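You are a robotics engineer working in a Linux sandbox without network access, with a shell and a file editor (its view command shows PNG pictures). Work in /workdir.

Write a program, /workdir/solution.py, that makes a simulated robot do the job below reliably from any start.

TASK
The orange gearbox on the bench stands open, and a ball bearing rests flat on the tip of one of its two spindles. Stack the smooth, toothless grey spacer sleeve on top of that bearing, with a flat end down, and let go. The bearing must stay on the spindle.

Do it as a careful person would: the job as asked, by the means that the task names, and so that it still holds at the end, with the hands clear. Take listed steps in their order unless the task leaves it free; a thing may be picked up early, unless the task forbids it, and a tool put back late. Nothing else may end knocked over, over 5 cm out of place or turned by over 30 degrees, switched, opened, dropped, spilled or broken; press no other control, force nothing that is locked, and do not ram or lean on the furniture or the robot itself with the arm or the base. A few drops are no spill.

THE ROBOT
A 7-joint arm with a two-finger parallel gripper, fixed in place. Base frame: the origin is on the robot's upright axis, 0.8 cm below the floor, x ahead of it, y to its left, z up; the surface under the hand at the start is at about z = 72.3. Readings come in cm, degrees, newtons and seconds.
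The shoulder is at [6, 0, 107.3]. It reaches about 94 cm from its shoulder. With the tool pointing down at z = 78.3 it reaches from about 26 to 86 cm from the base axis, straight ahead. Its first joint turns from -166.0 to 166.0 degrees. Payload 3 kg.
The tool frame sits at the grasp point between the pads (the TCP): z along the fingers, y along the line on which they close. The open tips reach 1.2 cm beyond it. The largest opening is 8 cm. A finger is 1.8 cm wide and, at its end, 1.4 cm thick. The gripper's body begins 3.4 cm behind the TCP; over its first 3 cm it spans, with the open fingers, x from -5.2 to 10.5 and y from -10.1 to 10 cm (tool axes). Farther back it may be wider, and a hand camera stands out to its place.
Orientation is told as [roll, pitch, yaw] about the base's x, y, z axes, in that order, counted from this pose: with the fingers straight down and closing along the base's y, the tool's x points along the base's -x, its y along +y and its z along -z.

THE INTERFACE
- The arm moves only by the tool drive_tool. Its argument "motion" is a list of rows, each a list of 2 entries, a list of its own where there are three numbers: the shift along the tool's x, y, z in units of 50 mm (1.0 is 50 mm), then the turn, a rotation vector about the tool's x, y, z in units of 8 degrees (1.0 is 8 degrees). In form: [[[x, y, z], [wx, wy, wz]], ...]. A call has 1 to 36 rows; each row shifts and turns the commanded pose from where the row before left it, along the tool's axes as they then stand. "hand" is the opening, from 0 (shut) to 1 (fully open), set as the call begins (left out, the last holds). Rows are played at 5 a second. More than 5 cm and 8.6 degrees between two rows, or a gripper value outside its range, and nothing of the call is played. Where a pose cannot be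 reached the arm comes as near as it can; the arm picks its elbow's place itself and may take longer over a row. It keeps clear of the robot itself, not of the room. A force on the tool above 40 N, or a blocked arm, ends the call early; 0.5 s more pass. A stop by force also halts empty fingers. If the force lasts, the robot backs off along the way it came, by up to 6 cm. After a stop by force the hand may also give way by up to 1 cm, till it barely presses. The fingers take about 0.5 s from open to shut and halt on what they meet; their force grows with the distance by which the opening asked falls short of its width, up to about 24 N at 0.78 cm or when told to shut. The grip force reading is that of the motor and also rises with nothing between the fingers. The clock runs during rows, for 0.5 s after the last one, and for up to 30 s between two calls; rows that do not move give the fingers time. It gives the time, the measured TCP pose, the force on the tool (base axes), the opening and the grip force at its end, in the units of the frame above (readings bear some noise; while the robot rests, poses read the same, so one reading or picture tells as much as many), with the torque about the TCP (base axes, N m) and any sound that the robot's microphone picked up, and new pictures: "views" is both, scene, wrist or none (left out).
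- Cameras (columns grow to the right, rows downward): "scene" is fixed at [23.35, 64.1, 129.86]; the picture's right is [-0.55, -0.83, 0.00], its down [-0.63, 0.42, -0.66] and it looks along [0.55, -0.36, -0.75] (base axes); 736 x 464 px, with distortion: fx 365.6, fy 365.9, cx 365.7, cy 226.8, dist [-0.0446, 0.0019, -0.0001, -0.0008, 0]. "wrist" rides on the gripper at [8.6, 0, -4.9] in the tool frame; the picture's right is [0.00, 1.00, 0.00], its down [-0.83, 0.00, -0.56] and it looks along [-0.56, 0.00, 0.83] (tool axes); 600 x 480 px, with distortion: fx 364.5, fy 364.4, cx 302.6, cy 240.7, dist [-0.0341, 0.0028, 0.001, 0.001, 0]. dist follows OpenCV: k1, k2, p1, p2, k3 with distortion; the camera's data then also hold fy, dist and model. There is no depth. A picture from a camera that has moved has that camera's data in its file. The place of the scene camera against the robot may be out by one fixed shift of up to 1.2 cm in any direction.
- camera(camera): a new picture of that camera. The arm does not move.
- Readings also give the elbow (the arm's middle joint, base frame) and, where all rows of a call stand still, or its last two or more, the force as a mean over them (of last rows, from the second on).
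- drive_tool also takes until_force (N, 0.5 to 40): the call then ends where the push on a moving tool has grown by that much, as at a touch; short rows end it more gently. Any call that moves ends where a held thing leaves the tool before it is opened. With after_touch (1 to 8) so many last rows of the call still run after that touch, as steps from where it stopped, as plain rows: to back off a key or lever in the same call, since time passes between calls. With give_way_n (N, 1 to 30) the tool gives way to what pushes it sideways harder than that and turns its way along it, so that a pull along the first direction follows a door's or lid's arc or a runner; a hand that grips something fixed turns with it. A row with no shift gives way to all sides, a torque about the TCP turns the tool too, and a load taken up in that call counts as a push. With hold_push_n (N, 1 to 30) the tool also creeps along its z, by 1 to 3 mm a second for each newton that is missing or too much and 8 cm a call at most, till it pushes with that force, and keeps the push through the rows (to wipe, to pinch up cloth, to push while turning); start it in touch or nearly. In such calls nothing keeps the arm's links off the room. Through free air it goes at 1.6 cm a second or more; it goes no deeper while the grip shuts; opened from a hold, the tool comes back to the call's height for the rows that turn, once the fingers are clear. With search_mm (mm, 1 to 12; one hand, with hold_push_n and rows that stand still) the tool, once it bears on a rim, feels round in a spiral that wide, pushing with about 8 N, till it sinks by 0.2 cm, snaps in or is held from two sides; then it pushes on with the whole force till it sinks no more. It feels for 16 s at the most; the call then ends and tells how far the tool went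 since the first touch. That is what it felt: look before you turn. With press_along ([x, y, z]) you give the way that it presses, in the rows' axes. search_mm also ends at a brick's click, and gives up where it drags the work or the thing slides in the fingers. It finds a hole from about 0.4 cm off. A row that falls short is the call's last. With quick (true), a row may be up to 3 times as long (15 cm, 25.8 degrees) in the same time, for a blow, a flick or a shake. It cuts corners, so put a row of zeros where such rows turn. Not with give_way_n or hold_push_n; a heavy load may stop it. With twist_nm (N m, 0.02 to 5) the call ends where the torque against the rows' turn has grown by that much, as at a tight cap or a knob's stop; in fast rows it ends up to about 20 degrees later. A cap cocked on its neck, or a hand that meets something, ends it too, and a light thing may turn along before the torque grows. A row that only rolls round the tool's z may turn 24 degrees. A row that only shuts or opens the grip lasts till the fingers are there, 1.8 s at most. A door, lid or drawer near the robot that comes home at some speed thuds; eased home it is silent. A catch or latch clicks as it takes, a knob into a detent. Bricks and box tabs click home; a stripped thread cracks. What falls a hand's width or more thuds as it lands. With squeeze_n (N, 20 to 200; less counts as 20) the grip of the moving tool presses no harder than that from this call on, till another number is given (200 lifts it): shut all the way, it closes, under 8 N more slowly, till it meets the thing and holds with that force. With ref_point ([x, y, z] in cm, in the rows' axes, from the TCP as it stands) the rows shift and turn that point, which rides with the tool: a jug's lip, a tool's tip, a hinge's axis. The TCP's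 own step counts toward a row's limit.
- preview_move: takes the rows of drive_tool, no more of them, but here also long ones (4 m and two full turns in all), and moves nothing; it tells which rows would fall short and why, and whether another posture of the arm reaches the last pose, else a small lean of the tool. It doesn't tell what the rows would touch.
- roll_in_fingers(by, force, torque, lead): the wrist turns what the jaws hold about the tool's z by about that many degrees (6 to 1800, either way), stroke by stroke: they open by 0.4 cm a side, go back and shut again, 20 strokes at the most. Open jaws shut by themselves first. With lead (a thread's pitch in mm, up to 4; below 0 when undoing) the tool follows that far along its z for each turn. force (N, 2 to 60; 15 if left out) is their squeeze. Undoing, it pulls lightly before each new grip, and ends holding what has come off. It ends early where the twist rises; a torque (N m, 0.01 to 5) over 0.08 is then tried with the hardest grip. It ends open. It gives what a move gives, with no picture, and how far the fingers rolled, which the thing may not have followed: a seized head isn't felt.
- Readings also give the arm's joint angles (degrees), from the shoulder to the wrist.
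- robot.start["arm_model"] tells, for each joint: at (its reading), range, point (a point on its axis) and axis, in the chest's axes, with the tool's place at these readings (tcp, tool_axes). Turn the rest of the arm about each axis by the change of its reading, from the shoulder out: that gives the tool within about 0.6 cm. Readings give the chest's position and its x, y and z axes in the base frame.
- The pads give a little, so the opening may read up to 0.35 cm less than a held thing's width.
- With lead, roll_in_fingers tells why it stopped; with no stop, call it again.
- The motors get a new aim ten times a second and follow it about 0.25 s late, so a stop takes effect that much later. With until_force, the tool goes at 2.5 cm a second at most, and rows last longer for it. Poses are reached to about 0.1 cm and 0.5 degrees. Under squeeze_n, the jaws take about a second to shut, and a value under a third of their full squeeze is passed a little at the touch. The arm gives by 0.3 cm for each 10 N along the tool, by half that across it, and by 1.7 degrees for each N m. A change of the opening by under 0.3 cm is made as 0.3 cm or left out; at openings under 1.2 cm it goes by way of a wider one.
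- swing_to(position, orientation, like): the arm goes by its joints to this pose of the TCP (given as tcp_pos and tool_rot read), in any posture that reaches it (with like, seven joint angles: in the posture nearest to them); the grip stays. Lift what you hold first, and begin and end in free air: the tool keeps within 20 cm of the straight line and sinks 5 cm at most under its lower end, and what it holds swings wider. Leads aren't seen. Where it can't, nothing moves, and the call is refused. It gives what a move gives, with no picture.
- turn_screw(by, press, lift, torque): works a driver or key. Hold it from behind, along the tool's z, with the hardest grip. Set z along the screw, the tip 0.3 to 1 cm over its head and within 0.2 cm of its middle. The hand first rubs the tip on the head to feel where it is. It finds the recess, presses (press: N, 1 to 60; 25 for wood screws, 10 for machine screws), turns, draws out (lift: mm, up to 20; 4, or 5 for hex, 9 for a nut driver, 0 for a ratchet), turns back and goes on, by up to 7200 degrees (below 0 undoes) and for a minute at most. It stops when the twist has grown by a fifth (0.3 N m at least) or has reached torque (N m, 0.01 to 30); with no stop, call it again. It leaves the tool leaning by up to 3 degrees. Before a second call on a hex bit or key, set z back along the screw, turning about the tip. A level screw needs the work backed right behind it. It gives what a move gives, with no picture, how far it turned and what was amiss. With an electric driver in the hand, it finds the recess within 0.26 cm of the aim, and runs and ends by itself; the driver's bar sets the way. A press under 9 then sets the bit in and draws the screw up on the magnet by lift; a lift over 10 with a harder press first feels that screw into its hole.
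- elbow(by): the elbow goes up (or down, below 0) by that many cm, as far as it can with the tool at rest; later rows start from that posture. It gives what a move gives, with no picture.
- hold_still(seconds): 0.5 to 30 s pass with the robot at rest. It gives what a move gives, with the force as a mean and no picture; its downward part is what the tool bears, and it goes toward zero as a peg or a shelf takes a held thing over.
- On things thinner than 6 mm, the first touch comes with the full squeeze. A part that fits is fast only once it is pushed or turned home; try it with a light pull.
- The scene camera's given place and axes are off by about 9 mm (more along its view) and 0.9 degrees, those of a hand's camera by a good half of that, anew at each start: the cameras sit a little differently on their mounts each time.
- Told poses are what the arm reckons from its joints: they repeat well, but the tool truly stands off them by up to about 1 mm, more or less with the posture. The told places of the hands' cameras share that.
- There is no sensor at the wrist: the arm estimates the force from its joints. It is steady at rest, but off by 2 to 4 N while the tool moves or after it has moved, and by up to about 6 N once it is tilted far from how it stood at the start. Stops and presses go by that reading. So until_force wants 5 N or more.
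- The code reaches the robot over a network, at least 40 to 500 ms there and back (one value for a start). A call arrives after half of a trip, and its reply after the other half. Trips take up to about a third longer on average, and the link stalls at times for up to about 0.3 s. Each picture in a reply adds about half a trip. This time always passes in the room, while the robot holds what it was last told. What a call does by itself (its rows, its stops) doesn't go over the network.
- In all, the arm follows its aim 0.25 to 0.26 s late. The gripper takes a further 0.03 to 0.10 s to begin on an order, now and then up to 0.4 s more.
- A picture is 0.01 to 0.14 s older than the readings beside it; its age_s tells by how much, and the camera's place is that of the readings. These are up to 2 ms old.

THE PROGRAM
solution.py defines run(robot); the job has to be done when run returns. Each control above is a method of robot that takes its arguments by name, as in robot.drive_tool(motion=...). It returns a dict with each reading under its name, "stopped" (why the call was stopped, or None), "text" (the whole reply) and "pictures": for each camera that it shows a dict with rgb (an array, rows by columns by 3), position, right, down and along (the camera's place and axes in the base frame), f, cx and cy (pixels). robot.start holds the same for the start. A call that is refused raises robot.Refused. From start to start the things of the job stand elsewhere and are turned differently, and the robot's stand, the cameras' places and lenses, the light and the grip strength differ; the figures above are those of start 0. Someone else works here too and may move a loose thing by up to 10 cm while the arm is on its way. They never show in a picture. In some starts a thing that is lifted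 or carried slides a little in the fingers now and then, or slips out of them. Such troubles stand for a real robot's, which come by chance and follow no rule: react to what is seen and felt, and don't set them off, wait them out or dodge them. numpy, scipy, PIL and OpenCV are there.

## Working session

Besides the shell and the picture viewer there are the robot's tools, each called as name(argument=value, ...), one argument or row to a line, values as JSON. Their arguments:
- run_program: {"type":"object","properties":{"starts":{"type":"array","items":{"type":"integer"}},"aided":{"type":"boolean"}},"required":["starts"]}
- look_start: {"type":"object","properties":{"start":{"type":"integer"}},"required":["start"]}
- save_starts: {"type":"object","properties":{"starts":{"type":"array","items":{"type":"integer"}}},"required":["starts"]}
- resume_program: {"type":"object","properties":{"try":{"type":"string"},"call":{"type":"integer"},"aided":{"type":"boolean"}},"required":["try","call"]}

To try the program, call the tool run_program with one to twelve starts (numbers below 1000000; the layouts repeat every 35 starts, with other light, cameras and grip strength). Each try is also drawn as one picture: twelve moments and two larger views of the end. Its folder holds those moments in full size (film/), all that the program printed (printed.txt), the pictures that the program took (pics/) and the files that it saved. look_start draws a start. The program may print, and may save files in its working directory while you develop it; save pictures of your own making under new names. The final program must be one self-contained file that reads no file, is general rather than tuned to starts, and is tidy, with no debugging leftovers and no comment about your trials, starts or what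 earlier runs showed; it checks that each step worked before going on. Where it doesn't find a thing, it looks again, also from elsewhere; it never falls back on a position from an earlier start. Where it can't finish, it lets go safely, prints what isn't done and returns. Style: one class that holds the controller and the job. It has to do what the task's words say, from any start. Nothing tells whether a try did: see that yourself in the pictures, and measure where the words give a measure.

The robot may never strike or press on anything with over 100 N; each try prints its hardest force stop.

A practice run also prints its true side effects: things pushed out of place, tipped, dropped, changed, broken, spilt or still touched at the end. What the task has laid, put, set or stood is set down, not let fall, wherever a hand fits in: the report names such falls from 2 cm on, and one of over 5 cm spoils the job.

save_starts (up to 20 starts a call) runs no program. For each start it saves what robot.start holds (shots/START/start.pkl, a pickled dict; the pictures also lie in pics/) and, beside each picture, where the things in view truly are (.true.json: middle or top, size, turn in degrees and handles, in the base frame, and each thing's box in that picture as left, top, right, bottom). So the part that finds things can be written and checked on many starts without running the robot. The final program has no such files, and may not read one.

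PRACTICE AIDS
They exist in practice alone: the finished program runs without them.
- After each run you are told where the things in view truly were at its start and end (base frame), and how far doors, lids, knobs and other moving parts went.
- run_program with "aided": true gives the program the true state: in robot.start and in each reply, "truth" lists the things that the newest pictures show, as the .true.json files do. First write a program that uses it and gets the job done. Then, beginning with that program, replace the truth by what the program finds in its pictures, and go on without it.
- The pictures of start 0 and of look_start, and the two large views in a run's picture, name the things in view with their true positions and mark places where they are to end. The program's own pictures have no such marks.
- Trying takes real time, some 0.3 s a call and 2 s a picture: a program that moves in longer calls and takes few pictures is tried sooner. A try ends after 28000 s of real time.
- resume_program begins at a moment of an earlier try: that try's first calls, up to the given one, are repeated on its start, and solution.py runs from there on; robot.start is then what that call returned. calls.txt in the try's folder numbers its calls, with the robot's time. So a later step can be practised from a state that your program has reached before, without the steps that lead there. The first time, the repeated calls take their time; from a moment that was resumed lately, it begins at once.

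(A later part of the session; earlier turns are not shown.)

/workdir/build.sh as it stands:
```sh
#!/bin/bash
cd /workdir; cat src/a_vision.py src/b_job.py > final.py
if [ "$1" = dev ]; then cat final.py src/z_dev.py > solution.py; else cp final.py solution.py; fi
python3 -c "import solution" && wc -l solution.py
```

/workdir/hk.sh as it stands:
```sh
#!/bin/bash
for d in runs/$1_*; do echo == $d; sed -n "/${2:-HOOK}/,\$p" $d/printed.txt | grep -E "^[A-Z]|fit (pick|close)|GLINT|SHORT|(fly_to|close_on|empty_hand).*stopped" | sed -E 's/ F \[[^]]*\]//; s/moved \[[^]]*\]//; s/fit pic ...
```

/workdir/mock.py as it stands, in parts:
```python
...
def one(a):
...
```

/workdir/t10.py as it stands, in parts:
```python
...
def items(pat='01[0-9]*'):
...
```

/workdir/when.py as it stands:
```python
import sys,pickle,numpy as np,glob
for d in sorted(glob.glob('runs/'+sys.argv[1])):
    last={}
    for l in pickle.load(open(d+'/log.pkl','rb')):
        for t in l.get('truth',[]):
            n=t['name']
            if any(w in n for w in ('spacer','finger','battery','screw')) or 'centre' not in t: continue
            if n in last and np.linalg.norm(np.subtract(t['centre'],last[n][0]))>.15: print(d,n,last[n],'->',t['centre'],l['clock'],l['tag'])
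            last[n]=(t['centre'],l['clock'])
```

run_program(
  starts=[10,3,30],
  aided=true,
)

```text
start 10: the program ran to its end; ended at 163 s after 51 calls; force stops 0; side effects: none; picture: runs/024_start10/film.png
truly, at the start (base frame, cm): twenty-two millimetre bearing spacer middle [42.7, 56.7, 72.7], turned -86.0 degrees; ball bearing middle [78.1, 44.2, 78.4], turned -176.0 degrees; new spur gear middle [57.3, 40.4, 72.6], turned -176.0 degrees; twenty-four-tooth timing pulley middle [59.0, 30.5, 72.6], turned -176.0 degrees; shaft coupling middle [59.6, 21.5, 73.6], turned -176.0 degrees; reducer pinion middle [58.1, 58.5, 72.9], turned -176.0 degrees; parts tray middle [58.1, 58.5, 72.8], turned -86.0 degrees
truly, at the end (base frame, cm): twenty-two millimetre bearing spacer middle [78.2, 44.2, 80.2], turned -149.0 degrees; ball bearing middle [78.1, 44.2, 78.4], turned -176.0 degrees; click wrench setting dial middle [83.4, 63.2, 93.2], turned to 0.0 degrees (shut 0.0, open 120.0); new spur gear middle [57.3, 40.4, 72.6], turned -176.0 degrees; click wrench middle [82.3, 64.9, 94.9], turned to -0.0 degrees (shut 0.0, open 32.0); reducer pinion middle [58.2, 58.1, 72.9], turned -177.0 degrees; parts tray middle [58.2, 58.1, 72.8], turned -87.0 degrees; twenty-four-tooth timing pulley middle [59.0, 30.5, 72.6], turned -176.0 degrees; shaft coupling middle [59.6, 21.5, 73.6], turned -176.0 degrees; reducer cover middle [97.0, 47.3, 73.3], turned -86.0 degrees; thumb screw middle [98.0, 63.0, 72.8], turned 180.0 degrees; wiping cloth middle [97.7, 23.9, 71.7], its own corners [[90.8, 31.9, 71.7], [89.7, 17.9, 71.6], [104.1, 16.0, 71.7], [105.4, 30.6, 71.8]], 100% lying open
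truly, parts that move: click wrench setting dial turns from 0 (shut) to 120 (open) degrees: 0 at the start, 0 to 0 on the way, 0 at the end; click wrench turns from 0 (shut) to 32 (open) degrees: -0 at the start, -0 to -0 on the way, -0 at the end

start 3: the program ran to its end; ended at 558 s after 196 calls; force stops 0; side effects: none; picture: runs/024_start3/film.png
truly, at the start (base frame, cm): twenty-two millimetre bearing spacer middle [40.3, 1.7, 73.4], turned -101.0 degrees; ball bearing middle [77.3, 29.7, 79.1], turned 178.0 degrees; new spur gear middle [55.6, 7.2, 73.3], turned 178.0 degrees; reducer pinion middle [58.1, 25.1, 73.6], turned 178.0 degrees; parts tray middle [58.1, 25.1, 73.6], turned -92.0 degrees; twenty-four-tooth timing pulley middle [56.3, -2.9, 73.3], turned 178.0 degrees; sockets drawer middle [41.9, 29.2, 60.7], slid to 0.0 (shut 0.0, open 33.6); shaft coupling middle [56.0, -11.9, 74.3], turned 178.0 degrees
truly, at the end (base frame, cm): twenty-two millimetre bearing spacer middle [55.6, 20.3, 73.7], turned 130.0 degrees; ball bearing middle [77.3, 29.7, 79.1], turned 178.0 degrees; reducer pinion middle [57.4, 24.5, 73.6], turned 176.0 degrees; parts tray middle [57.4, 24.4, 73.6], turned -93.0 degrees; new spur gear middle [55.6, 7.2, 73.3], turned 178.0 degrees; twenty-four-tooth timing pulley middle [56.3, -2.9, 73.3], turned 178.0 degrees; sockets drawer middle [41.9, 29.2, 60.7], slid to 0.0 (shut 0.0, open 33.6); shaft coupling middle [56.0, -11.9, 74.3], turned 178.0 degrees; fingers drawer middle [41.9, 29.2, 49.2], slid to 0.0 (shut 0.0, open 33.6); reducer cover middle [96.4, 30.9, 74.1], turned -92.0 degrees
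truly, parts that move: sockets drawer slides from 0 (shut) to 336 (open) mm: 0 at the start, 0 to 0 on the way, 0 at the end; click wrench setting dial turns from 0 (shut) to 120 (open) degrees: 0 at the start, 0 to 0 on the way, 0 at the end; click wrench turns from 0 (shut) to 32 (open) degrees: -0 at the start, -0 to -0 on the way, -0 at the end; fingers drawer slides from 0 (shut) to 336 (open) mm: 0 at the start, 0 to 0 on the way, 0 at the end; screws drawer slides from 0 (shut) to 336 (open) mm: 0 at the start, 0 to 0 on the way, 0 at the end; flanges drawer slides from 0 (shut) to 336 (open) mm: 0 at the start, 0 to 0 on the way, 0 at the end

start 30: the program ran to its end; ended at 231 s after 78 calls; force stops 0; side effects: none; picture: runs/024_start30/film.png
truly, at the start (base frame, cm): twenty-two millimetre bearing spacer middle [35.2, 47.7, 72.4], turned 71.0 degrees; shaft coupling middle [58.8, 6.4, 73.3], turned -180.0 degrees; twenty-four-tooth timing pulley middle [58.7, 15.4, 72.3], turned -180.0 degrees; gripper finger middle [60.6, -6.6, 73.1], turned -88.0 degrees; gripper finger middle [65.9, -6.5, 73.1], turned -90.0 degrees; new spur gear middle [57.7, 25.4, 72.3], turned -180.0 degrees; encoder battery middle [62.2, -20.2, 73.8], turned -82.0 degrees; belt pluck button middle [80.6, 5.6, 73.5], slid to -0.0 (shut 0.0, open 0.4); encoder battery middle [62.2, -25.5, 73.8], turned -101.0 degrees; tension carriage middle [87.2, -2.7, 74.6], slid to 0.0 (shut -0.4, open 0.4)
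truly, at the end (base frame, cm): twenty-two millimetre bearing spacer middle [81.8, 45.8, 79.9], turned -79.0 degrees; ball bearing middle [81.8, 45.8, 78.1], turned -180.0 degrees; reducer pinion middle [59.5, 43.4, 72.6], turned -180.0 degrees; click wrench setting dial middle [88.2, 64.4, 92.9], turned to 0.0 degrees (shut 0.0, open 120.0); parts tray middle [59.5, 43.2, 72.6], turned -90.0 degrees; click wrench middle [87.1, 66.2, 94.7], turned to -0.0 degrees (shut 0.0, open 32.0); new spur gear middle [57.7, 25.4, 72.3], turned -180.0 degrees; reducer cover middle [100.8, 47.7, 73.1], turned -90.0 degrees; sockets drawer middle [46.5, 43.9, 59.7], slid to 0.0 (shut 0.0, open 33.6); wiping cloth middle [100.1, 24.4, 71.4], its own corners [[93.8, 32.8, 71.4], [91.8, 18.9, 71.3], [106.0, 16.1, 71.4], [108.2, 30.6, 71.6]], 100% lying open
truly, parts that move: belt pluck button slides from 0 (shut) to 4 (open) mm: -0 at the start, -0 to -0 on the way, -0 at the end; tension carriage slides from -4 (shut) to 4 (open) mm: 0 at the start, 0 to 0 on the way, 0 at the end; click wrench turns from 0 (shut) to 32 (open) degrees: -0 at the start, -0 to -0 on the way, -0 at the end; sockets drawer slides from 0 (shut) to 336 (open) mm: 0 at the start, 0 to 0 on the way, 0 at the end; fingers drawer slides from 0 (shut) to 336 (open) mm: 0 at the start, 0 to 0 on the way, 0 at the end; click wrench setting dial turns from 0 (shut) to 120 (open) degrees: 0 at the start, 0 to 0 on the way, 0 at the end
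```

```bash
cd /workdir && ./hk.sh 024 | grep -v find_spacer | head -70
```

```text
== runs/024_start10
HOOK tray
    refit sup 0.84  lean [0. 0.] ERR [0.01, -0.03, -0.03, 0]
    GLINT 0.13
89.0 close_on/touch_down 19 [57.96, 53.43, 74.71] [0.4, 30.6, -129.4] gap 5.6 stopped in row 16: the force on the tool changed by 
91.7 close_on/touch_down 10 [57.84, 53.58, 74.09] [0.1, 29.6, -130.2] gap 5.58 stopped in row 9: the force on the tool changed by 
    fit close_on/refit sup 0.77  lean [0. 0.] ERR [-0.02, 0.09, 0.01, 0]
The spacer has to be set upright first; trying again.
    refit sup 0.93  lean [0. 0.] ERR [0.02, 0.01, -0.06, 0]
    GLINT 0.82
    fit close_on/refit sup 0.80  lean [0. 0.] ERR [0.02, 0.03, -0.04, 0]
Done: the spacer stands on the bearing, and the hand is clear.
== runs/024_start3
HOOK tray
    refit sup 0.86  lean [0. 0.] ERR [-0.01, -0.13, 0.02, 0]
    GLINT 0.34
126.9 close_on/touch_down 19 [56.58, 20.83, 75.67] [0.0, 30.0, -51.5] gap 5.59 stopped in row 11: the force on the tool changed by
128.7 close_on/touch_down 12 [56.55, 20.84, 75.6] [-0.5, 30.1, -51.7] gap 5.59 stopped in row 5: the force on the tool changed by 
The fingers could not get down beside the spacer; trying again.
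    refit sup 0.89  lean [0. 0.] ERR [-0.04, -0.07, 0.01, 0]
    GLINT 1.13
151.9 close_on/touch_down 19 [56.38, 20.83, 76.25] [0.1, 30.1, 104.3] gap 5.59 stopped in row 7: the force on the tool changed by 
153.6 close_on/touch_down 17 [56.38, 20.84, 76.23] [0.1, 30.1, 104.3] gap 5.62 stopped in row 5: the force on the tool changed by 
The fingers could not get down beside the spacer; trying again.
    refit sup 0.86  lean [0. 0.] ERR [-0.0, -0.07, 0.0, 0]
    GLINT 1.16
172.7 close_on/touch_down 19 [56.37, 20.87, 76.23] [0.3, 30.0, 77.4] gap 5.59 stopped in row 7: the force on the tool changed by a
174.3 close_on/touch_down 16 [56.38, 20.88, 76.22] [0.3, 30.0, 77.4] gap 5.62 stopped in row 5: the force on the tool changed by a
The fingers could not get down beside the spacer; trying again.
    refit sup 0.84  lean [0. 0.] ERR [0.01, -0.12, -0.03, 0]
    GLINT 0.53
196.3 close_on/touch_down 19 [56.46, 20.87, 76.22] [-0.3, 30.3, -4.1] gap 5.59 stopped in row 7: the force on the tool changed by 
198.1 close_on/touch_down 17 [56.46, 20.87, 76.22] [-0.5, 30.3, -4.1] gap 5.59 stopped in row 5: the force on the tool changed by 
The fingers could not get down beside the spacer; trying again.
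    refit sup 0.88  lean [0. 0.] ERR [0.02, -0.02, -0.0, 0]
    GLINT 1.06
222.3 close_on/touch_down 20 [56.47, 20.86, 75.76] [0.3, 29.8, 50.5] gap 5.59 stopped in row 11: the force on the tool changed by 
224.1 close_on/touch_down 13 [56.48, 20.9, 75.7] [0.5, 30.1, 50.7] gap 5.59 stopped in row 6: the force on the tool changed by as 
The fingers could not get down beside the spacer; trying again.
    refit sup 0.88  lean [0. 0.] ERR [-0.02, -0.03, -0.02, 0]
    GLINT 1.04
247.8 close_on/touch_down 20 [56.33, 20.98, 75.57] [-0.2, 30.2, 23.4] gap 5.59 stopped in row 13: the force on the tool changed by
249.5 close_on/touch_down 11 [56.34, 20.98, 75.54] [-0.3, 30.1, 23.3] gap 5.59 stopped in row 4: the force on the tool changed by 
The fingers could not get down beside the spacer; trying again.
    refit sup 0.87  lean [0. 0.] ERR [0.03, -0.07, 0.03, 0]
    GLINT 1.16
270.5 close_on/touch_down 19 [56.23, 20.64, 76.22] [0.2, 29.8, 104.4] gap 5.62 stopped in row 7: the force on the tool changed by 
272.1 close_on/touch_down 16 [56.23, 20.65, 76.2] [0.3, 29.8, 104.4] gap 5.62 stopped in row 5: the force on the tool changed by a
The fingers could not get down beside the spacer; trying again.
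    refit sup 0.88  lean [0. 0.] ERR [0.03, -0.04, -0.01, 0]
    GLINT 0.33
296.1 close_on/touch_down 19 [56.38, 20.58, 75.61] [0.0, 30.3, -51.5] gap 5.59 stopped in row 11: the force on the tool changed by
297.7 close_on/touch_down 11 [56.31, 20.57, 75.58] [-0.1, 30.3, -51.5] gap 5.59 stopped in row 5: the force on the tool changed by
The fingers could not get down beside the spacer; trying again.
    refit sup 0.87  lean [0. 0.] ERR [-0.06, -0.05, 0.0, 0]
    GLINT 1.14
320.9 close_on/touch_down 20 [56.16, 20.64, 76.23] [0.3, 30.0, 77.6] gap 5.59 stopped in row 7: the force on the tool changed by a
322.6 close_on/touch_down 16 [56.17, 20.64, 76.22] [0.4, 29.8, 77.7] gap 5.62 stopped in row 4: the force on the tool changed by a
The fingers could not get down beside the spacer; trying again.
    refit sup 0.82  lean [0. 0.] ERR [-0.04, -0.04, -0.01, 0]
    GLINT 0.48
344.5 close_on/touch_down 19 [56.23, 20.61, 76.25] [-0.1, 30.0, -4.2] gap 5.62 stopped in row 6: the force on the tool changed by 
346.0 close_on/touch_down 17 [56.22, 20.62, 76.23] [-0.3, 30.1, -3.9] gap 5.59 stopped in row 4: the force on the tool changed by 
The fingers could not get down beside the spacer; trying again.
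    refit sup 0.93  lean [0. 0.] ERR [-0.0, -0.02, -0.01, 0]
    GLINT 1.07
370.7 close_on/touch_down 19 [56.23, 20.7, 75.71] [0.7, 29.8, 50.4] gap 5.59 stopped in row 11: the force on the tool changed by a
372.2 close_on/touch_down 12 [56.24, 20.73, 75.67] [0.5, 30.2, 50.3] gap 5.59 stopped in row 4: the force on the tool changed by a
The fingers could not get down beside the spacer; trying again.
    refit sup 0.89  lean [0. 0.] ERR [-0.05, -0.05, 0.02, 0]
```

```bash
cd /workdir; tail -n 3 runs/024_start3/printed.txt | cut -c1-200; WILD=1 python3 - <<'E'
import mock
for s in (11,188): print(mock.one((s,.5,1.99))['out'][-260:])
E
./build.sh dev
```

```text
557.5 empty_hand/move 3 [55.69, 20.44, 87.21] [0.3, 29.9, 23.2] F [-0.84, -0.99, -1.63] gap 5.59  
Not done: the spacer is not stacked on the bearing, because it could not be brought there in a sure grip.
                                                                                                                                                                                                        
er has to be set upright first; trying again.
The spacer has to be set upright first; trying again.
The spacer has to be set upright first; trying again.
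Not done: the spacer is not stacked on the bearing, because it could not be brought there in a sure grip.

o be set upright first; trying again.
The spacer has slid too far in the fingers; trying again.
The spacer has slid too far in the fingers; trying again.
Not done: the spacer is not stacked on the bearing, because it could not be brought there in a sure grip.

1032 solution.py
```

run_program(
  starts=[36,37,41,42,43,44,46,48,51,53,52,60],
  aided=true,
)

```text
start 36: the program ran to its end; ended at 569 s after 170 calls; force stops 0; side effects: none; picture: runs/025_start36/film.png
truly, at the start (base frame, cm): twenty-two millimetre bearing spacer middle [31.6, 51.5, 71.7], turned 29.0 degrees; ball bearing middle [77.1, 36.5, 77.4], turned 175.0 degrees; new spur gear middle [35.9, 20.0, 71.6], turned 175.0 degrees; reducer pinion middle [39.6, 37.7, 71.9], turned 175.0 degrees; parts tray middle [39.6, 37.7, 71.8], turned -95.0 degrees; twenty-four-tooth timing pulley middle [36.0, 9.9, 71.6], turned 175.0 degrees; shaft coupling middle [35.2, 1.0, 72.6], turned 175.0 degrees
truly, at the end (base frame, cm): twenty-two millimetre bearing spacer middle [77.2, 36.6, 79.2], turned 147.0 degrees; ball bearing middle [77.1, 36.5, 77.4], turned 175.0 degrees; click wrench setting dial middle [85.2, 54.4, 92.2], turned to 0.0 degrees (shut 0.0, open 120.0); click wrench middle [84.4, 56.4, 94.0], turned to -0.0 degrees (shut 0.0, open 32.0); reducer pinion middle [39.6, 37.7, 71.9], turned 175.0 degrees; parts tray middle [39.6, 37.7, 71.8], turned -95.0 degrees; reducer cover middle [96.2, 36.6, 72.3], turned -95.0 degrees; new spur gear middle [35.9, 20.0, 71.6], turned 175.0 degrees; sockets drawer middle [41.8, 38.1, 59.0], slid to 0.0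 (shut 0.0, open 33.6); thumb screw middle [99.6, 52.0, 71.8], turned 171.0 degrees; wiping cloth middle [93.2, 13.4, 70.7], its own corners [[87.7, 22.4, 70.7], [84.4, 8.8, 70.6], [98.3, 4.6, 70.7], [101.9, 18.8, 70.9]], 100% lying open
truly, parts that move: click wrench setting dial turns from 0 (shut) to 120 (open) degrees: 0 at the start, 0 to 0 on the way, 0 at the end; click wrench turns from 0 (shut) to 32 (open) degrees: -0 at the start, -0 to -0 on the way, -0 at the end; belt pluck button slides from 0 (shut) to 4 (open) mm: -0 at the start, -0 to -0 on the way, -0 at the end; sockets drawer slides from 0 (shut) to 336 (open) mm: 0 at the start, 0 to 0 on the way, 0 at the end; fingers drawer slides from 0 (shut) to 336 (open) mm: 0 at the start, 0 to 0 on the way, 0 at the end; screws drawer slides from 0 (shut) to 336 (open) mm: 0 at the start, 0 to 0 on the way, 0 at the end

start 37: the program ran to its end; ended at 163 s after 50 calls; force stops 0; side effects: none; picture: runs/025_start37/film.png
truly, at the start (base frame, cm): twenty-two millimetre bearing spacer middle [39.8, 23.1, 73.0], turned -100.0 degrees; ball bearing middle [74.0, 52.1, 78.7], turned -175.0 degrees; gripper finger middle [56.9, -1.8, 73.7], turned -84.0 degrees; shaft coupling middle [52.7, 10.9, 73.9], turned -175.0 degrees; gripper finger middle [62.2, -1.3, 73.7], turned -85.0 degrees; encoder battery middle [59.5, -15.2, 74.4], turned -78.0 degrees; encoder battery middle [60.0, -20.6, 74.4], turned -97.0 degrees; twenty-four-tooth timing pulley middle [52.0, 19.9, 72.9], turned -175.0 degrees; belt pluck button middle [75.9, 11.9, 74.2], slid to -0.0 (shut 0.0, open 0.4); encoder battery middle [60.5, -26.2, 74.4], turned -66.0 degrees; belt tension screw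 wheel middle [84.6, -6.0, 78.1], turned to 0.0 degrees (shut -1260.0, open 1260.0); tension carriage middle [83.1, 4.1, 75.3], slid to 0.0 (shut -0.4, open 0.4); new spur gear middle [50.1, 29.7, 72.9], turned -175.0 degrees; screws drawer middle [43.7, -8.9, 60.3], slid to 0.0 (shut 0.0, open 33.6); battery tester test button middle [74.6, -25.9, 77.3], slid to -0.0 (shut 0.0, open 0.4); battery tester lid middle [89.1, -20.1, 87.4], turned to 100.0 degrees (shut 0.0, open 100.0)
truly, at the end (base frame, cm): twenty-two millimetre bearing spacer middle [74.0, 52.1, 80.5], turned 30.0 degrees; ball bearing middle [74.0, 52.1, 78.7], turned -175.0 degrees; click wrench setting dial middle [78.9, 71.1, 93.6], turned to 0.0 degrees (shut 0.0, open 120.0); reducer pinion middle [50.6, 47.9, 73.2], turned -175.0 degrees; click wrench middle [77.7, 72.8, 95.3], turned to -0.0 degrees (shut 0.0, open 32.0); parts tray middle [50.6, 47.9, 73.2], turned -85.0 degrees; new spur gear middle [50.2, 30.1, 72.9], turned -178.0 degrees; reducer cover middle [92.8, 55.5, 73.7], turned -85.0 degrees; twenty-four-tooth timing pulley middle [52.0, 19.9, 72.9], turned -175.0 degrees; thumb screw middle [93.5, 71.2, 73.2], turned -179.0 degrees; sockets drawer middle [38.9, 47.5, 60.3], slid to 0.0 (shut 0.0, open 33.6); wiping cloth middle [93.9, 32.1, 72.0], its own corners [[86.9, 40.0, 72.0], [86.1, 26.0, 71.9], [100.5, 24.3, 72.0], [101.5, 38.9, 72.2]], 100% lying open
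truly, parts that move: belt pluck button slides from 0 (shut) to 4 (open) mm: -0 at the start, -0 to -0 on the way, -0 at the end; belt tension screw wheel turns from -1260 (shut) to 1260 (open) degrees: 0 at the start, 0 to 0 on the way, 0 at the end; tension carriage slides from -4 (shut) to 4 (open) mm: 0 at the start, 0 to 0 on the way, 0 at the end; screws drawer slides from 0 (shut) to 336 (open) mm: 0 at the start, 0 to 0 on the way, 0 at the end; battery tester test button slides from 0 (shut) to 4 (open) mm: -0 at the start, -0 to -0 on the way, -0 at the end; battery tester lid turns from 0 (shut) to 100 (open) degrees: 100 at the start, 100 to 100 on the way, 100 at the end; click wrench setting dial turns from 0 (shut) to 120 (open) degrees: 0 at the start, 0 to 0 on the way, 0 at the end; click wrench turns from 0 (shut) to 32 (open) degrees: -0 at the start, -0 to -0 on the way, -0 at the end

start 41: the program ran to its end; ended at 147 s after 37 calls; force stops 0; side effects: none; picture: runs/025_start41/film.png
truly, at the start (base frame, cm): twenty-two millimetre bearing spacer middle [34.1, 18.2, 72.3], turned 113.0 degrees; ball bearing middle [69.8, 32.7, 78.0], turned -178.0 degrees
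truly, at the end (base frame, cm): twenty-two millimetre bearing spacer middle [69.8, 32.7, 79.8], turned 34.0 degrees; ball bearing middle [69.8, 32.7, 78.0], turned -178.0 degrees; click wrench setting dial middle [75.6, 51.5, 92.8], turned to 0.0 degrees (shut 0.0, open 120.0); click wrench middle [74.5, 53.3, 94.5], turned to -0.0 degrees (shut 0.0, open 32.0); reducer pinion middle [51.1, 23.9, 72.5], turned -178.0 degrees; parts tray middle [51.1, 23.9, 72.4], turned -88.0 degrees; reducer cover middle [88.7, 35.2, 72.9], turned -88.0 degrees; new spur gear middle [49.9, 5.8, 72.2], turned -178.0 degrees; thumb screw middle [90.1, 51.0, 72.4], turned 178.0 degrees; sockets drawer middle [34.6, 29.7, 59.6], slid to 0.0 (shut 0.0, open 33.6); wiping cloth middle [88.8, 11.9, 71.3], its own corners [[82.2, 20.1, 71.3], [80.7, 6.1, 71.2], [95.0, 3.8, 71.3], [96.7, 18.3, 71.4]], 100% lying open; twenty-four-tooth timing pulley middle [51.3, -4.1, 72.2], turned -178.0 degrees; thumb screw middle [90.4, 58.5, 72.4], turned -175.0 degrees
truly, parts that move: belt pluck button slides from 0 (shut) to 4 (open) mm: -0 at the start, -0 to -0 on the way, -0 at the end; click wrench setting dial turns from 0 (shut) to 120 (open) degrees: 0 at the start, 0 to 0 on the way, 0 at the end; click wrench turns from 0 (shut) to 32 (open) degrees: -0 at the start, -0 to -0 on the way, -0 at the end; sockets drawer slides from 0 (shut) to 336 (open) mm: 0 at the start, 0 to 0 on the way, 0 at the end; fingers drawer slides from 0 (shut) to 336 (open) mm: 0 at the start, 0 to 0 on the way, 0 at the end; screws drawer slides from 0 (shut) to 336 (open) mm: 0 at the start, 0 to 0 on the way, 0 at the end; flanges drawer slides from 0 (shut) to 336 (open) mm: 0 at the start, 0 to 0 on the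 way, 0 at the end

start 42: the program ran to its end; ended at 100 s after 25 calls; force stops 0; side effects: none; picture: runs/025_start42/film.png
truly, at the start (base frame, cm): twenty-two millimetre bearing spacer middle [32.0, 12.3, 72.7], turned -132.0 degrees; ball bearing middle [75.7, 39.9, 78.4], turned -179.0 degrees; shaft coupling middle [42.3, 0.0, 73.6], turned -179.0 degrees; gripper finger middle [55.2, -12.8, 73.4], turned -87.0 degrees; gripper finger middle [60.5, -12.6, 73.4], turned -89.0 degrees; encoder battery middle [56.9, -26.3, 74.1], turned -82.0 degrees; twenty-four-tooth timing pulley middle [42.1, 9.0, 72.6], turned -179.0 degrees; encoder battery middle [57.1, -31.7, 74.1], turned -100.0 degrees
truly, at the end (base frame, cm): twenty-two millimetre bearing spacer middle [75.7, 39.9, 80.2], turned 133.0 degrees; ball bearing middle [75.7, 39.9, 78.4], turned -179.0 degrees; click wrench setting dial middle [81.8, 58.6, 93.2], turned to 0.0 degrees (shut 0.0, open 120.0); click wrench middle [80.7, 60.4, 95.0], turned to -0.0 degrees (shut 0.0, open 32.0); reducer pinion middle [42.5, 37.0, 72.9], turned -179.0 degrees; parts tray middle [42.5, 37.0, 72.9], turned -89.0 degrees; reducer cover middle [94.6, 42.1, 73.4], turned -89.0 degrees; new spur gear middle [40.9, 18.9, 72.6], turned -179.0 degrees; thumb screw middle [96.3, 57.8, 72.8], turned 177.0 degrees; wiping cloth middle [94.3, 18.7, 71.7], its own corners [[87.8, 27.1, 71.7], [86.1, 13.1, 71.6], [100.3, 10.5, 71.7], [102.3, 25.0, 71.9]], 100% lying open; twenty-four-tooth timing pulley middle [42.1, 9.0, 72.6], turned -179.0 degrees
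truly, parts that move: click wrench setting dial turns from 0 (shut) to 120 (open) degrees: 0 at the start, 0 to 0 on the way, 0 at the end; click wrench turns from 0 (shut) to 32 (open) degrees: -0 at the start, -0 to -0 on the way, -0 at the end; belt pluck button slides from 0 (shut) to 4 (open) mm: -0 at the start, -0 to -0 on the way, -0 at the end; screws drawer slides from 0 (shut) to 336 (open) mm: 0 at the start, 0 to 0 on the way, 0 at the end; sockets drawer slides from 0 (shut) to 336 (open) mm: 0 at the start, 0 to 0 on the way, 0 at the end; flanges drawer slides from 0 (shut) to 336 (open) mm: 0 at the start, 0 to 0 on the way, 0 at the end

start 43: the program ran to its end; ended at 189 s after 59 calls; force stops 0; side effects: none; picture: runs/025_start43/film.png
truly, at the start (base frame, cm): twenty-two millimetre bearing spacer middle [49.9, 32.8, 73.2], turned 34.0 degrees; ball bearing middle [23.7, 75.9, 78.9], turned -90.0 degrees; new spur gear middle [43.8, 49.6, 73.1], turned -90.0 degrees; twenty-four-tooth timing pulley middle [53.8, 50.6, 73.1], turned -90.0 degrees; shaft coupling middle [62.8, 50.5, 74.1], turned -90.0 degrees
truly, at the end (base frame, cm): twenty-two millimetre bearing spacer middle [23.7, 75.9, 80.7], turned -71.0 degrees; ball bearing middle [23.7, 75.9, 78.9], turned -90.0 degrees; reducer pinion middle [25.8, 51.6, 73.4], turned -90.0 degrees; parts tray middle [25.8, 51.6, 73.4], turned 0.0 degrees; new spur gear middle [43.8, 49.6, 73.1], turned -90.0 degrees; twenty-four-tooth timing pulley middle [53.8, 50.6, 73.1], turned -90.0 degrees; reducer cover middle [21.9, 94.9, 73.9], turned 0.0 degrees; wiping cloth middle [45.3, 94.0, 72.2], its own corners [[36.8, 87.7, 72.2], [50.7, 85.7, 72.1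], [53.6, 99.9, 72.2], [39.1, 102.2, 72.4]], 100% lying open; belt pluck button middle [63.9, 74.3, 74.3], slid to -0.0 (shut 0.0, open 0.4); shaft coupling middle [62.8, 50.5, 74.1], turned -90.0 degrees
truly, parts that move: click wrench turns from 0 (shut) to 32 (open) degrees: -0 at the start, -0 to -0 on the way, -0 at the end; belt pluck button slides from 0 (shut) to 4 (open) mm: -0 at the start, -0 to -0 on the way, -0 at the end; sockets drawer slides from 0 (shut) to 336 (open) mm: 0 at the start, 0 to 0 on the way, 0 at the end; screws drawer slides from 0 (shut) to 336 (open) mm: 0 at the start, 0 to 0 on the way, 0 at the end

start 44: the program ran to its end; ended at 122 s after 36 calls; force stops 0; side effects: none; picture: runs/025_start44/film.png
truly, at the start (base frame, cm): twenty-two millimetre bearing spacer middle [46.6, 36.8, 72.9], turned 38.0 degrees; ball bearing middle [79.7, 43.7, 78.6], turned 177.0 degrees; gripper finger middle [55.2, -7.3, 73.6], turned -91.0 degrees; shaft coupling middle [57.2, -0.7, 73.8], turned 177.0 degrees; encoder battery middle [56.0, -20.9, 74.3], turned -86.0 degrees; gripper finger middle [60.5, -7.6, 73.6], turned -93.0 degrees; twenty-four-tooth timing pulley middle [57.7, 8.3, 72.8], turned 177.0 degrees; encoder battery middle [55.7, -26.3, 74.3], turned -105.0 degrees; encoder battery middle [55.4, -32.0, 74.3], turned -74.0 degrees
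truly, at the end (base frame, cm): twenty-two millimetre bearing spacer middle [79.6, 43.7, 80.4], turned -172.0 degrees; ball bearing middle [79.7, 43.7, 78.6], turned 177.0 degrees; click wrench setting dial middle [87.2, 61.8, 93.5], turned to 0.0 degrees (shut 0.0, open 120.0); click wrench middle [86.2, 63.7, 95.2], turned to -0.0 degrees (shut 0.0, open 32.0); reducer pinion middle [60.2, 36.2, 73.1], turned 177.0 degrees; parts tray middle [60.2, 36.2, 73.1], turned -93.0 degrees; new spur gear middle [57.2, 18.3, 72.8], turned 177.0 degrees; reducer cover middle [98.7, 44.4, 73.6], turned -93.0 degrees; thumb screw middle [101.6, 59.9, 73.1], turned 173.0 degrees; sockets drawer middle [44.3, 44.0, 60.2], slid to 0.0 (shut 0.0, open 33.6); wiping cloth middle [96.6, 21.2, 71.9], its own corners [[90.8, 30.0, 71.9], [88.0, 16.2, 71.8], [102.0, 12.5, 71.9], [105.0, 26.8, 72.1]], 100% lying open; twenty-four-tooth timing pulley middle [57.7, 8.3, 72.8], turned 177.0 degrees
truly, parts that move: click wrench setting dial turns from 0 (shut) to 120 (open) degrees: 0 at the start, 0 to 0 on the way, 0 at the end; click wrench turns from 0 (shut) to 32 (open) degrees: -0 at the start, -0 to -0 on the way, -0 at the end; belt pluck button slides from 0 (shut) to 4 (open) mm: -0 at the start, -0 to -0 on the way, -0 at the end; sockets drawer slides from 0 (shut) to 336 (open) mm: 0 at the start, 0 to 0 on the way, 0 at the end; fingers drawer slides from 0 (shut) to 336 (open) mm: 0 at the start, 0 to 0 on the way, 0 at the end

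start 46: the program ran to its end; ended at 116 s after 33 calls; force stops 0; side effects: none; picture: runs/025_start46/film.png
truly, at the start (base frame, cm): twenty-two millimetre bearing spacer middle [40.6, 30.0, 72.1], turned -113.0 degrees; ball bearing middle [74.5, 39.7, 77.8], turned 178.0 degrees
truly, at the end (base frame, cm): twenty-two millimetre bearing spacer middle [74.5, 39.8, 79.6], turned 0.0 degrees; ball bearing middle [74.5, 39.7, 77.8], turned 178.0 degrees; new spur gear middle [53.4, 36.3, 72.0], turned 178.0 degrees; reducer pinion middle [55.9, 54.2, 72.3], turned 178.0 degrees; parts tray middle [55.9, 54.2, 72.3], turned -92.0 degrees; twenty-four-tooth timing pulley middle [54.1, 26.2, 72.0], turned 178.0 degrees; shaft coupling middle [53.9, 17.2, 73.0], turned 178.0 degrees; reducer cover middle [93.6, 41.0, 72.8], turned -92.0 degrees; sockets drawer middle [39.2, 39.2, 59.4], slid to 0.0 (shut 0.0, open 33.6); wiping cloth middle [92.0, 17.7, 71.1], its own corners [[86.0, 26.3, 71.1], [83.5, 12.5, 71.0], [97.6, 9.2, 71.1], [100.3, 23.6, 71.3]], 100% lying open
truly, parts that move: belt pluck button slides from 0 (shut) to 4 (open) mm: -0 at the start, -0 to -0 on the way, -0 at the end; click wrench turns from 0 (shut) to 32 (open) degrees: -0 at the start, -0 to -0 on the way, -0 at the end; sockets drawer slides from 0 (shut) to 336 (open) mm: 0 at the start, 0 to 0 on the way, 0 at the end; screws drawer slides from 0 (shut) to 336 (open) mm: 0 at the start, 0 to 0 on the way, 0 at the end

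start 48: the program ran to its end; ended at 88 s after 24 calls; force stops 0; side effects: none; picture: runs/025_start48/film.png
truly, at the start (base frame, cm): twenty-two millimetre bearing spacer middle [36.4, 12.5, 73.0], turned -110.0 degrees; ball bearing middle [78.7, 31.0, 78.7], turned 179.0 degrees; reducer pinion middle [59.6, 23.7, 73.2], turned 179.0 degrees; parts tray middle [59.6, 23.7, 73.2], turned -91.0 degrees; new spur gear middle [57.4, 5.7, 72.9], turned 179.0 degrees; sockets drawer middle [43.3, 29.7, 60.3], slid to 0.0 (shut 0.0, open 33.6); twenty-four-tooth timing pulley middle [58.3, -4.3, 72.9], turned 179.0 degrees
truly, at the end (base frame, cm): twenty-two millimetre bearing spacer middle [78.7, 31.0, 80.5], turned 142.0 degrees; ball bearing middle [78.7, 31.0, 78.7], turned 179.0 degrees; click wrench middle [84.4, 51.3, 95.3], turned to -0.0 degrees (shut 0.0, open 32.0); reducer pinion middle [59.6, 23.7, 73.2], turned 179.0 degrees; parts tray middle [59.6, 23.7, 73.2], turned -91.0 degrees; new spur gear middle [57.4, 5.7, 72.9], turned 179.0 degrees; reducer cover middle [97.7, 32.6, 73.7], turned -91.0 degrees; thumb screw middle [99.9, 48.2, 73.2], turned 176.0 degrees; sockets drawer middle [43.3, 29.7, 60.3], slid to 0.0 (shut 0.0, open 33.6); wiping cloth middle [96.6, 9.2, 72.0], its own corners [[90.4, 17.8, 72.0], [88.2, 3.9, 71.9], [102.4, 0.8, 72.0], [104.8, 15.3, 72.2]], 100% lying open; twenty-four-tooth timing pulley middle [58.3, -4.3, 72.9], turned 179.0 degrees
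truly, parts that move: sockets drawer slides from 0 (shut) to 336 (open) mm: 0 at the start, 0 to 0 on the way, 0 at the end; click wrench setting dial turns from 0 (shut) to 120 (open) degrees: 0 at the start, 0 to 0 on the way, 0 at the end; click wrench turns from 0 (shut) to 32 (open) degrees: -0 at the start, -0 to -0 on the way, -0 at the end; belt pluck button slides from 0 (shut) to 4 (open) mm: -0 at the start, -0 to -0 on the way, -0 at the end; fingers drawer slides from 0 (shut) to 336 (open) mm: 0 at the start, 0 to 0 on the way, 0 at the end; screws drawer slides from 0 (shut) to 336 (open) mm: 0 at the start, 0 to 0 on the way, 0 at the end

start 51: the program ran to its end; ended at 82 s after 23 calls; force stops 0; side effects: none; picture: runs/025_start51/film.png
truly, at the start (base frame, cm): twenty-two millimetre bearing spacer middle [32.9, 26.7, 71.8], turned -76.0 degrees; ball bearing middle [73.4, 30.5, 77.5], turned -179.0 degrees; new spur gear middle [52.5, 28.4, 71.7], turned -179.0 degrees; twenty-four-tooth timing pulley middle [53.7, 18.4, 71.7], turned -179.0 degrees; shaft coupling middle [53.9, 9.4, 72.7], turned -179.0 degrees; reducer pinion middle [54.1, 46.4, 72.0], turned -179.0 degrees; parts tray middle [54.1, 46.4, 72.0], turned -89.0 degrees
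truly, at the end (base frame, cm): twenty-two millimetre bearing spacer middle [73.4, 30.6, 79.3], turned 12.0 degrees; ball bearing middle [73.4, 30.5, 77.5], turned -179.0 degrees; click wrench setting dial middle [79.5, 49.2, 92.3], turned to 0.0 degrees (shut 0.0, open 120.0); click wrench middle [78.5, 51.1, 94.1], turned to -0.0 degrees (shut 0.0, open 32.0); new spur gear middle [52.5, 28.4, 71.7], turned -179.0 degrees; reducer pinion middle [54.1, 46.4, 72.0], turned -179.0 degrees; parts tray middle [54.1, 46.4, 72.0], turned -89.0 degrees; twenty-four-tooth timing pulley middle [53.7, 18.4, 71.7], turned -179.0 degrees; shaft coupling middle [53.9, 9.4, 72.7], turned -179.0 degrees; reducer cover middle [92.4, 32.7, 72.5], turned -89.0 degrees; thumb screw middle [94.1, 48.4, 71.9], turned 177.0 degrees; sockets drawer middle [38.1, 28.2, 59.1], slid to 0.0 (shut 0.0, open 33.6); wiping cloth middle [92.0, 9.4, 70.8], its own corners [[85.5, 17.7, 70.8], [83.8, 3.7, 70.7], [98.0, 1.2, 70.8], [100.0, 15.7, 71.0]], 100% lying open
truly, parts that move: click wrench setting dial turns from 0 (shut) to 120 (open) degrees: 0 at the start, 0 to 0 on the way, 0 at the end; click wrench turns from 0 (shut) to 32 (open) degrees: -0 at the start, -0 to -0 on the way, -0 at the end; sockets drawer slides from 0 (shut) to 336 (open) mm: 0 at the start, 0 to 0 on the way, 0 at the end; fingers drawer slides from 0 (shut) to 336 (open) mm: 0 at the start, 0 to 0 on the way, 0 at the end

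start 53: the program ran to its end; ended at 229 s after 73 calls; force stops 0; side effects: none; picture: runs/025_start53/film.png
truly, at the start (base frame, cm): twenty-two millimetre bearing spacer middle [35.8, 22.6, 72.3], turned 26.0 degrees; ball bearing middle [76.1, 34.1, 78.0], turned 176.0 degrees
truly, at the end (base frame, cm): twenty-two millimetre bearing spacer middle [76.1, 34.1, 79.8], turned 41.0 degrees; ball bearing middle [76.1, 34.1, 78.0], turned 176.0 degrees; new spur gear middle [54.8, 34.4, 72.2], turned 170.0 degrees; twenty-four-tooth timing pulley middle [55.5, 24.0, 72.2], turned 176.0 degrees; reducer pinion middle [58.2, 51.9, 72.5], turned 176.0 degrees; parts tray middle [58.2, 51.9, 72.5], turned -94.0 degrees; shaft coupling middle [54.9, 15.1, 73.2], turned 177.0 degrees; reducer cover middle [95.2, 34.7, 73.0], turned -94.0 degrees; sockets drawer middle [40.8, 34.7, 59.6], slid to 0.0 (shut 0.0, open 33.6); wiping cloth middle [92.9, 11.5, 71.3], its own corners [[87.2, 20.3, 71.3], [84.3, 6.6, 71.2], [98.3, 2.8, 71.3], [101.4, 17.1, 71.5]], 100% lying open
truly, parts that move: click wrench turns from 0 (shut) to 32 (open) degrees: -0 at the start, -0 to -0 on the way, -0 at the end; belt pluck button slides from 0 (shut) to 4 (open) mm: -0 at the start, -0 to -0 on the way, -0 at the end; sockets drawer slides from 0 (shut) to 336 (open) mm: 0 at the start, 0 to 0 on the way, 0 at the end; tension carriage slides from -4 (shut) to 4 (open) mm: 0 at the start, 0 to 0 on the way, 0 at the end; belt tension screw wheel turns from -1260 (shut) to 1260 (open) degrees: 0 at the start, 0 to 0 on the way, 0 at the end; screws drawer slides from 0 (shut) to 336 (open) mm: 0 at the start, 0 to 0 on the way, 0 at the end

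start 52: the program ran to its end; ended at 110 s after 31 calls; force stops 0; side effects: none; picture: runs/025_start52/film.png
truly, at the start (base frame, cm): twenty-two millimetre bearing spacer middle [29.2, 66.2, 72.2], turned 77.0 degrees; ball bearing middle [68.1, 41.6, 77.9], turned -175.0 degrees; new spur gear middle [47.3, 38.1, 72.1], turned -175.0 degrees; twenty-four-tooth timing pulley middle [49.3, 28.2, 72.1], turned -175.0 degrees; shaft coupling middle [50.1, 19.3, 73.1], turned -175.0 degrees; reducer pinion middle [47.7, 56.2, 72.4], turned -175.0 degrees; parts tray middle [47.7, 56.2, 72.4], turned -85.0 degrees
truly, at the end (base frame, cm): twenty-two millimetre bearing spacer middle [68.1, 41.7, 79.7], turned 49.0 degrees; ball bearing middle [68.1, 41.6, 77.9], turned -175.0 degrees; new spur gear middle [47.3, 38.1, 72.1], turned -175.0 degrees; click wrench setting dial middle [72.9, 60.7, 92.7], turned to 0.0 degrees (shut 0.0, open 120.0); click wrench middle [71.7, 62.5, 94.5], turned to -0.0 degrees (shut 0.0, open 32.0); twenty-four-tooth timing pulley middle [49.3, 28.2, 72.1], turned -175.0 degrees; reducer pinion middle [47.7, 56.2, 72.4], turned -175.0 degrees; parts tray middle [47.7, 56.2, 72.4], turned -85.0 degrees; shaft coupling middle [50.1, 19.3, 73.1], turned -175.0 degrees; reducer cover middle [86.9, 45.2, 72.9], turned -85.0 degrees; thumb screw middle [87.4, 61.0, 72.3], turned -179.0 degrees; sockets drawer middle [33.1, 36.8, 59.5], slid to 0.0 (shut 0.0, open 33.6); wiping cloth middle [88.1, 21.9, 71.2], its own corners [[81.1, 29.7, 71.2], [80.4, 15.7, 71.1], [94.8, 14.1, 71.2], [95.7, 28.7, 71.4]], 100% lying open
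truly, parts that move: belt pluck button slides from 0 (shut) to 4 (open) mm: -0 at the start, -0 to -0 on the way, -0 at the end; click wrench setting dial turns from 0 (shut) to 120 (open) degrees: 0 at the start, 0 to 0 on the way, 0 at the end; click wrench turns from 0 (shut) to 32 (open) degrees: -0 at the start, -0 to -0 on the way, -0 at the end; sockets drawer slides from 0 (shut) to 336 (open) mm: 0 at the start, 0 to 0 on the way, 0 at the end; fingers drawer slides from 0 (shut) to 336 (open) mm: 0 at the start, 0 to 0 on the way, 0 at the end

start 60: the program ran to its end; ended at 86 s after 26 calls; force stops 0; side effects: none; picture: runs/025_start60/film.png
truly, at the start (base frame, cm): twenty-two millimetre bearing spacer middle [26.9, 32.8, 72.5], turned -106.0 degrees; ball bearing middle [-1.9, 78.8, 78.2], turned -84.0 degrees; new spur gear middle [24.4, 60.6, 72.4], turned -84.0 degrees; twenty-four-tooth timing pulley middle [34.2, 62.8, 72.4], turned -84.0 degrees; reducer pinion middle [6.3, 60.6, 72.7], turned -84.0 degrees; parts tray middle [6.3, 60.6, 72.7], turned 6.0 degrees; shaft coupling middle [43.1, 63.8, 73.4], turned -84.0 degrees
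truly, at the end (base frame, cm): twenty-two millimetre bearing spacer middle [-1.9, 78.8, 80.0], turned 73.0 degrees; ball bearing middle [-1.9, 78.8, 78.2], turned -84.0 degrees; reducer pinion middle [6.3, 60.6, 72.7], turned -84.0 degrees; parts tray middle [6.3, 60.6, 72.7], turned 6.0 degrees; new spur gear middle [24.4, 60.6, 72.4], turned -84.0 degrees; reducer cover middle [-5.8, 97.5, 73.2], turned 6.0 degrees; twenty-four-tooth timing pulley middle [34.2, 62.8, 72.4], turned -84.0 degrees; wiping cloth middle [17.5, 99.2, 71.5], its own corners [[9.8, 92.1, 71.5], [23.8, 91.6, 71.4], [25.1, 106.0, 71.5], [10.5, 106.7, 71.7]], 100% lying open
truly, parts that move: click wrench turns from 0 (shut) to 32 (open) degrees: -0 at the start, -0 to -0 on the way, -0 at the end; belt pluck button slides from 0 (shut) to 4 (open) mm: -0 at the start, -0 to -0 on the way, -0 at the end; sockets drawer slides from 0 (shut) to 336 (open) mm: 0 at the start, 0 to 0 on the way, 0 at the end; fingers drawer slides from 0 (shut) to 336 (open) mm: 0 at the start, 0 to 0 on the way, 0 at the end; screws drawer slides from 0 (shut) to 336 (open) mm: 0 at the start, 0 to 0 on the way, 0 at the end; flanges drawer slides from 0 (shut) to 336 (open) mm: 0 at the start, 0 to 0 on the way, 0 at the end
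```

```bash
cd /workdir; cat > s2.py <<'E'
import sys,glob,re,pickle,numpy as np
short={'slipped':'DROP','no longer':'moved','slid too':'SLID','sit true':'untrue','upright':'upright','get down':'blocked','get near':'notnear','between':'notbetween','missed':'missed','Done':'Done','not on the':'NOTON'}
for d in sorted(glob.glob('runs/'+sys.argv[1]),key=lambda d:(d[:8],int(d.split('start')[1]))):
    txt=open(d+'/printed.txt').read(); m=[]
    for l in txt.splitlines():
        if re.match('[A-Z]',l): m.append(next((v for k,v in short.items() if k in l),l))
    at=re.findall(r'AT (\w+) across (\S+) along (\S+) e (\S+) lean (\S+) dz (\S+)',txt)
    print(d[5:],'SHORT'*('SHORT' in txt),' '.join(m),'|',' '.join(at[-2]) if len(at)>1 else '','|',' '.join(at[-1][:3]) if at else '')
E
python3 s2.py '025*'; python3 when.py '025*'
```

```text
025_start36  moved DROP DROP upright DROP moved upright upright DROP upright upright upright DROP Done | True 0.015 -0.09 0.065 0.16 -0.01 | True 0.101 -0.09
025_start37  DROP DROP Done | True 0.013 -0.04 0.079 0.18 0.11 | True 0.058 -0.12
025_start41  moved Done | True 0.041 -0.01 0.029 0.08 0.14 | True 0.032 -0.07
025_start42  Done | True 0.016 -0.07 0.010 0.08 0.03 | True 0.029 -0.09
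025_start43  moved DROP upright Done | True 0.020 -0.08 0.014 0.05 0.06 | True 0.037 -0.14
025_start44  DROP Done | True 0.006 0.01 0.037 0.26 0.12 | True 0.092 -0.08
025_start46  moved Done | True 0.019 -0.08 0.083 0.05 0.01 | True 0.061 -0.06
025_start48  Done | True 0.017 -0.05 0.030 0.17 0.04 | True 0.018 -0.09
025_start51  Done | True 0.025 -0.11 0.070 0.08 0.01 | True 0.066 -0.05
025_start52  moved Done | True 0.011 -0.05 0.021 0.26 0.02 | True 0.020 -0.08
025_start53  DROP blocked DROP upright Done | True 0.017 -0.08 0.026 0.23 0.02 | True 0.037 -0.05
025_start60  Done | True 0.002 0.02 0.047 0.35 0.13 | True 0.050 -0.09
runs/025_start37 new spur gear ([50.1, 29.7, 72.9], 94.4) -> [50.2, 30.1, 72.9] 97.5 look/move
runs/025_start53 new spur gear ([55.1, 34.0, 72.2], 132.9) -> [54.8, 34.3, 72.2] 136.2 look/move
```

```bash
cd /workdir && grep -E "^(9[0-9]|10[0-3])\." runs/025_start37/printed.txt | cut -c1-170; echo; grep -B8 -A3 "get down" runs/025_start53/printed.txt | cut -c1-170;  grep -E "^(13[0-9])\." runs/025_start53/printed.txt | cut -c1-170; ./hk.sh 025 "no longer" | sed -n '/start36/,/start37/p' | grep -v find_spacer | cut -c1-80
```

```text
90.7 close_on/touch_down 19 [39.79, 23.29, 73.89] [0.0, 29.8, 116.4] F [1.0, -0.8, 1.32] gap 5.6  
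92.3 look/move 4 [39.8, 23.29, 73.89] [0.0, 29.8, 116.4] F [0.96, -0.82, 1.33] gap 5.6  
94.4 pick_spacer/close_on 4 [39.8, 23.29, 73.89] [0.0, 29.8, 116.4] F [1.02, -0.81, 1.43] gap 4.15  
97.5 look/move 31 [53.58, 25.36, 77.89] [0.1, 8.2, 137.2] F [0.1, -0.5, 1.5] gap 0.0 stopped in row 10: the held thing left the tool; the commanded pose is 
99.7 empty_hand 4 [53.6, 25.36, 77.89] [0.1, 8.2, 137.2] F [0.31, -0.4, 1.12] gap 5.57  
102.4 empty_hand/move 9 [53.57, 25.46, 86.88] [0.1, 8.3, 137.2] F [1.24, -0.04, 0.32] gap 5.57  

    fit pick_spacer/find_spacer spacer sup 0.98 moved [-0.04  0.03  0.41] lean [0. 0.] ERR [0.05, -0.07, 0.33, 0]
81.5 fly_to/move 13 [57.38, 8.65, 86.03] [0.4, 30.0, 107.1] F [-0.62, -0.62, 0.01] gap 5.55  
86.7 fly_to/move 10 [57.38, 8.63, 76.45] [-0.2, 30.2, 106.3] F [-1.08, -1.1, 0.36] gap 5.55  
    fit pick_spacer/refit spacer sup 0.84 moved [ 0.    0.04 -0.31] lean [0. 0.] ERR [0.05, -0.03, 0.02, 0]
    GLINT 0.80 [0.05, -0.03, 0.02, 0]
88.5 close_on/move 4 [57.3, 8.62, 75.26] [0.4, 30.0, 106.6] F [-0.78, -1.12, 0.45] gap 5.55  
92.2 close_on/touch_down 20 [57.38, 8.67, 73.88] [-0.2, 29.5, 106.3] F [-0.7, -0.2, 0.9] gap 5.55 stopped in row 15: the force on the tool changed by as much as was ask 
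93.8 close_on/touch_down 8 [57.43, 8.72, 73.88] [0.0, 29.7, 106.7] F [0.7, -0.4, 3.2] gap 5.55 stopped in row 4: the force on the tool changed by as much as was aske 
The fingers could not get down beside the spacer; trying again.
95.2 empty_hand 4 [57.35, 8.68, 73.91] [0.1, 29.9, 106.7] F [0.95, 0.13, 2.04] gap 5.55  
98.1 empty_hand/move 11 [57.29, 8.71, 86.07] [0.1, 30.0, 106.7] F [-1.65, -0.17, -0.39] gap 5.55  
101.6 fly_to/move 13 [57.98, 11.94, 88.81] [0.0, 30.3, 79.4] F [-0.32, -1.71, 0.06] gap 7.95  
132.9 look/move 36 [62.77, 24.41, 80.68] [-0.3, 11.4, 114.7] F [-0.7, -1.8, -3.2] gap 4.14  
136.2 look/move 23 [62.81, 30.99, 82.31] [0.1, 8.2, -170.4] F [-1.0, -1.6, -1.5] gap 0.0 stopped in row 14: the held thing left the tool; the commanded pose is 
138.2 empty_hand 4 [62.8, 31.01, 82.32] [0.1, 8.2, -170.3] F [-1.13, -1.58, -1.22] gap 5.61  
139.9 empty_hand/move 5 [62.85, 30.98, 86.14] [0.1, 8.2, -170.3] F [-0.4, -0.27, -0.63] gap 5.61  
== runs/025_start36
The spacer is no longer where it was; trying again.
    refit sup 0.84  lean [0. 0.] ERR [-0.09, -0.03, -0.04, 0]
    fit close_on/refit sup 0.79  lean [0. 0.] ERR [-0.07, -0.02, -0.04, 0]
The spacer has slipped out of the fingers; trying again.
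    refit sup 0.87  lean [0. 0.] ERR [-0.12, 0.03, -0.04, 0]
    GLINT 0.63
    fit close_on/refit sup 0.77  lean [0. 0.] ERR [-0.1, 0.07, -0.03, 0]
The spacer has slipped out of the fingers; trying again.
    refit sup 0.69  lean [0. 0.] ERR [-0.16, 0.28, -0.41, 180]
    GLINT 0.02
    fit close_on/refit sup 0.60  lean [0. 0.] ERR [-0.1, 0.13, -0.12, 180]
The spacer has to be set upright first; trying again.
The spacer has slipped out of the fingers; trying again.
    refit sup 0.43  lean [-16. -51.] ERR [-0.21, -0.3, 0.76, 92]
The spacer is no longer where it was; trying again.
    refit sup 0.55  lean [22.8 51.8] ERR [0.04, 0.49, -0.34, 92]
The spacer has to be set upright first; trying again.
    refit sup 0.68  lean [-55.3 -14.5] ERR [-0.12, 0.0, 0.11, 92]
The spacer has to be set upright first; trying again.
The spacer has slipped out of the fingers; trying again.
    refit sup 0.67  lean [0. 0.] ERR [-0.12, 0.07, -0.21, 180]
    GLINT 0.01
    fit close_on/refit sup 0.61  lean [0. 0.] ERR [-0.1, 0.07, -0.14, 180]
The spacer has to be set upright first; trying again.
    refit sup 0.71  lean [0. 0.] ERR [-0.04, 0.08, -0.2, 180]
    GLINT 0.01
    refit sup 0.61  lean [0. 0.] ERR [-0.02, 0.06, -0.23, 180]
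    fit close_on/refit sup 0.60  lean [0. 0.] ERR [-0.01, 0.03, -0.11, 180]
The spacer has to be set upright first; trying again.
    refit sup 0.72  lean [  7.2 -56.8] ERR [-0.09, -0.02, 0.07, 90]
The spacer has to be set upright first; trying again.
    refit sup 0.92  lean [0. 0.] ERR [-0.02, 0.12, -0.11, 0]
    GLINT 0.77
    fit close_on/refit sup 0.81  lean [0. 0.] ERR [0.01, 0.13, -0.03, 0]
The spacer has slipped out of the fingers; trying again.
    refit sup 0.86  lean [0. 0.] ERR [-0.12, 0.1, -0.1, 0]
    GLINT 0.76
    fit close_on/refit sup 0.81  lean [0. 0.] ERR [-0.1, 0.09, -0.04, 0]
Done: the spacer stands on the bearing, and the hand is clear.
== runs/025_start37
```

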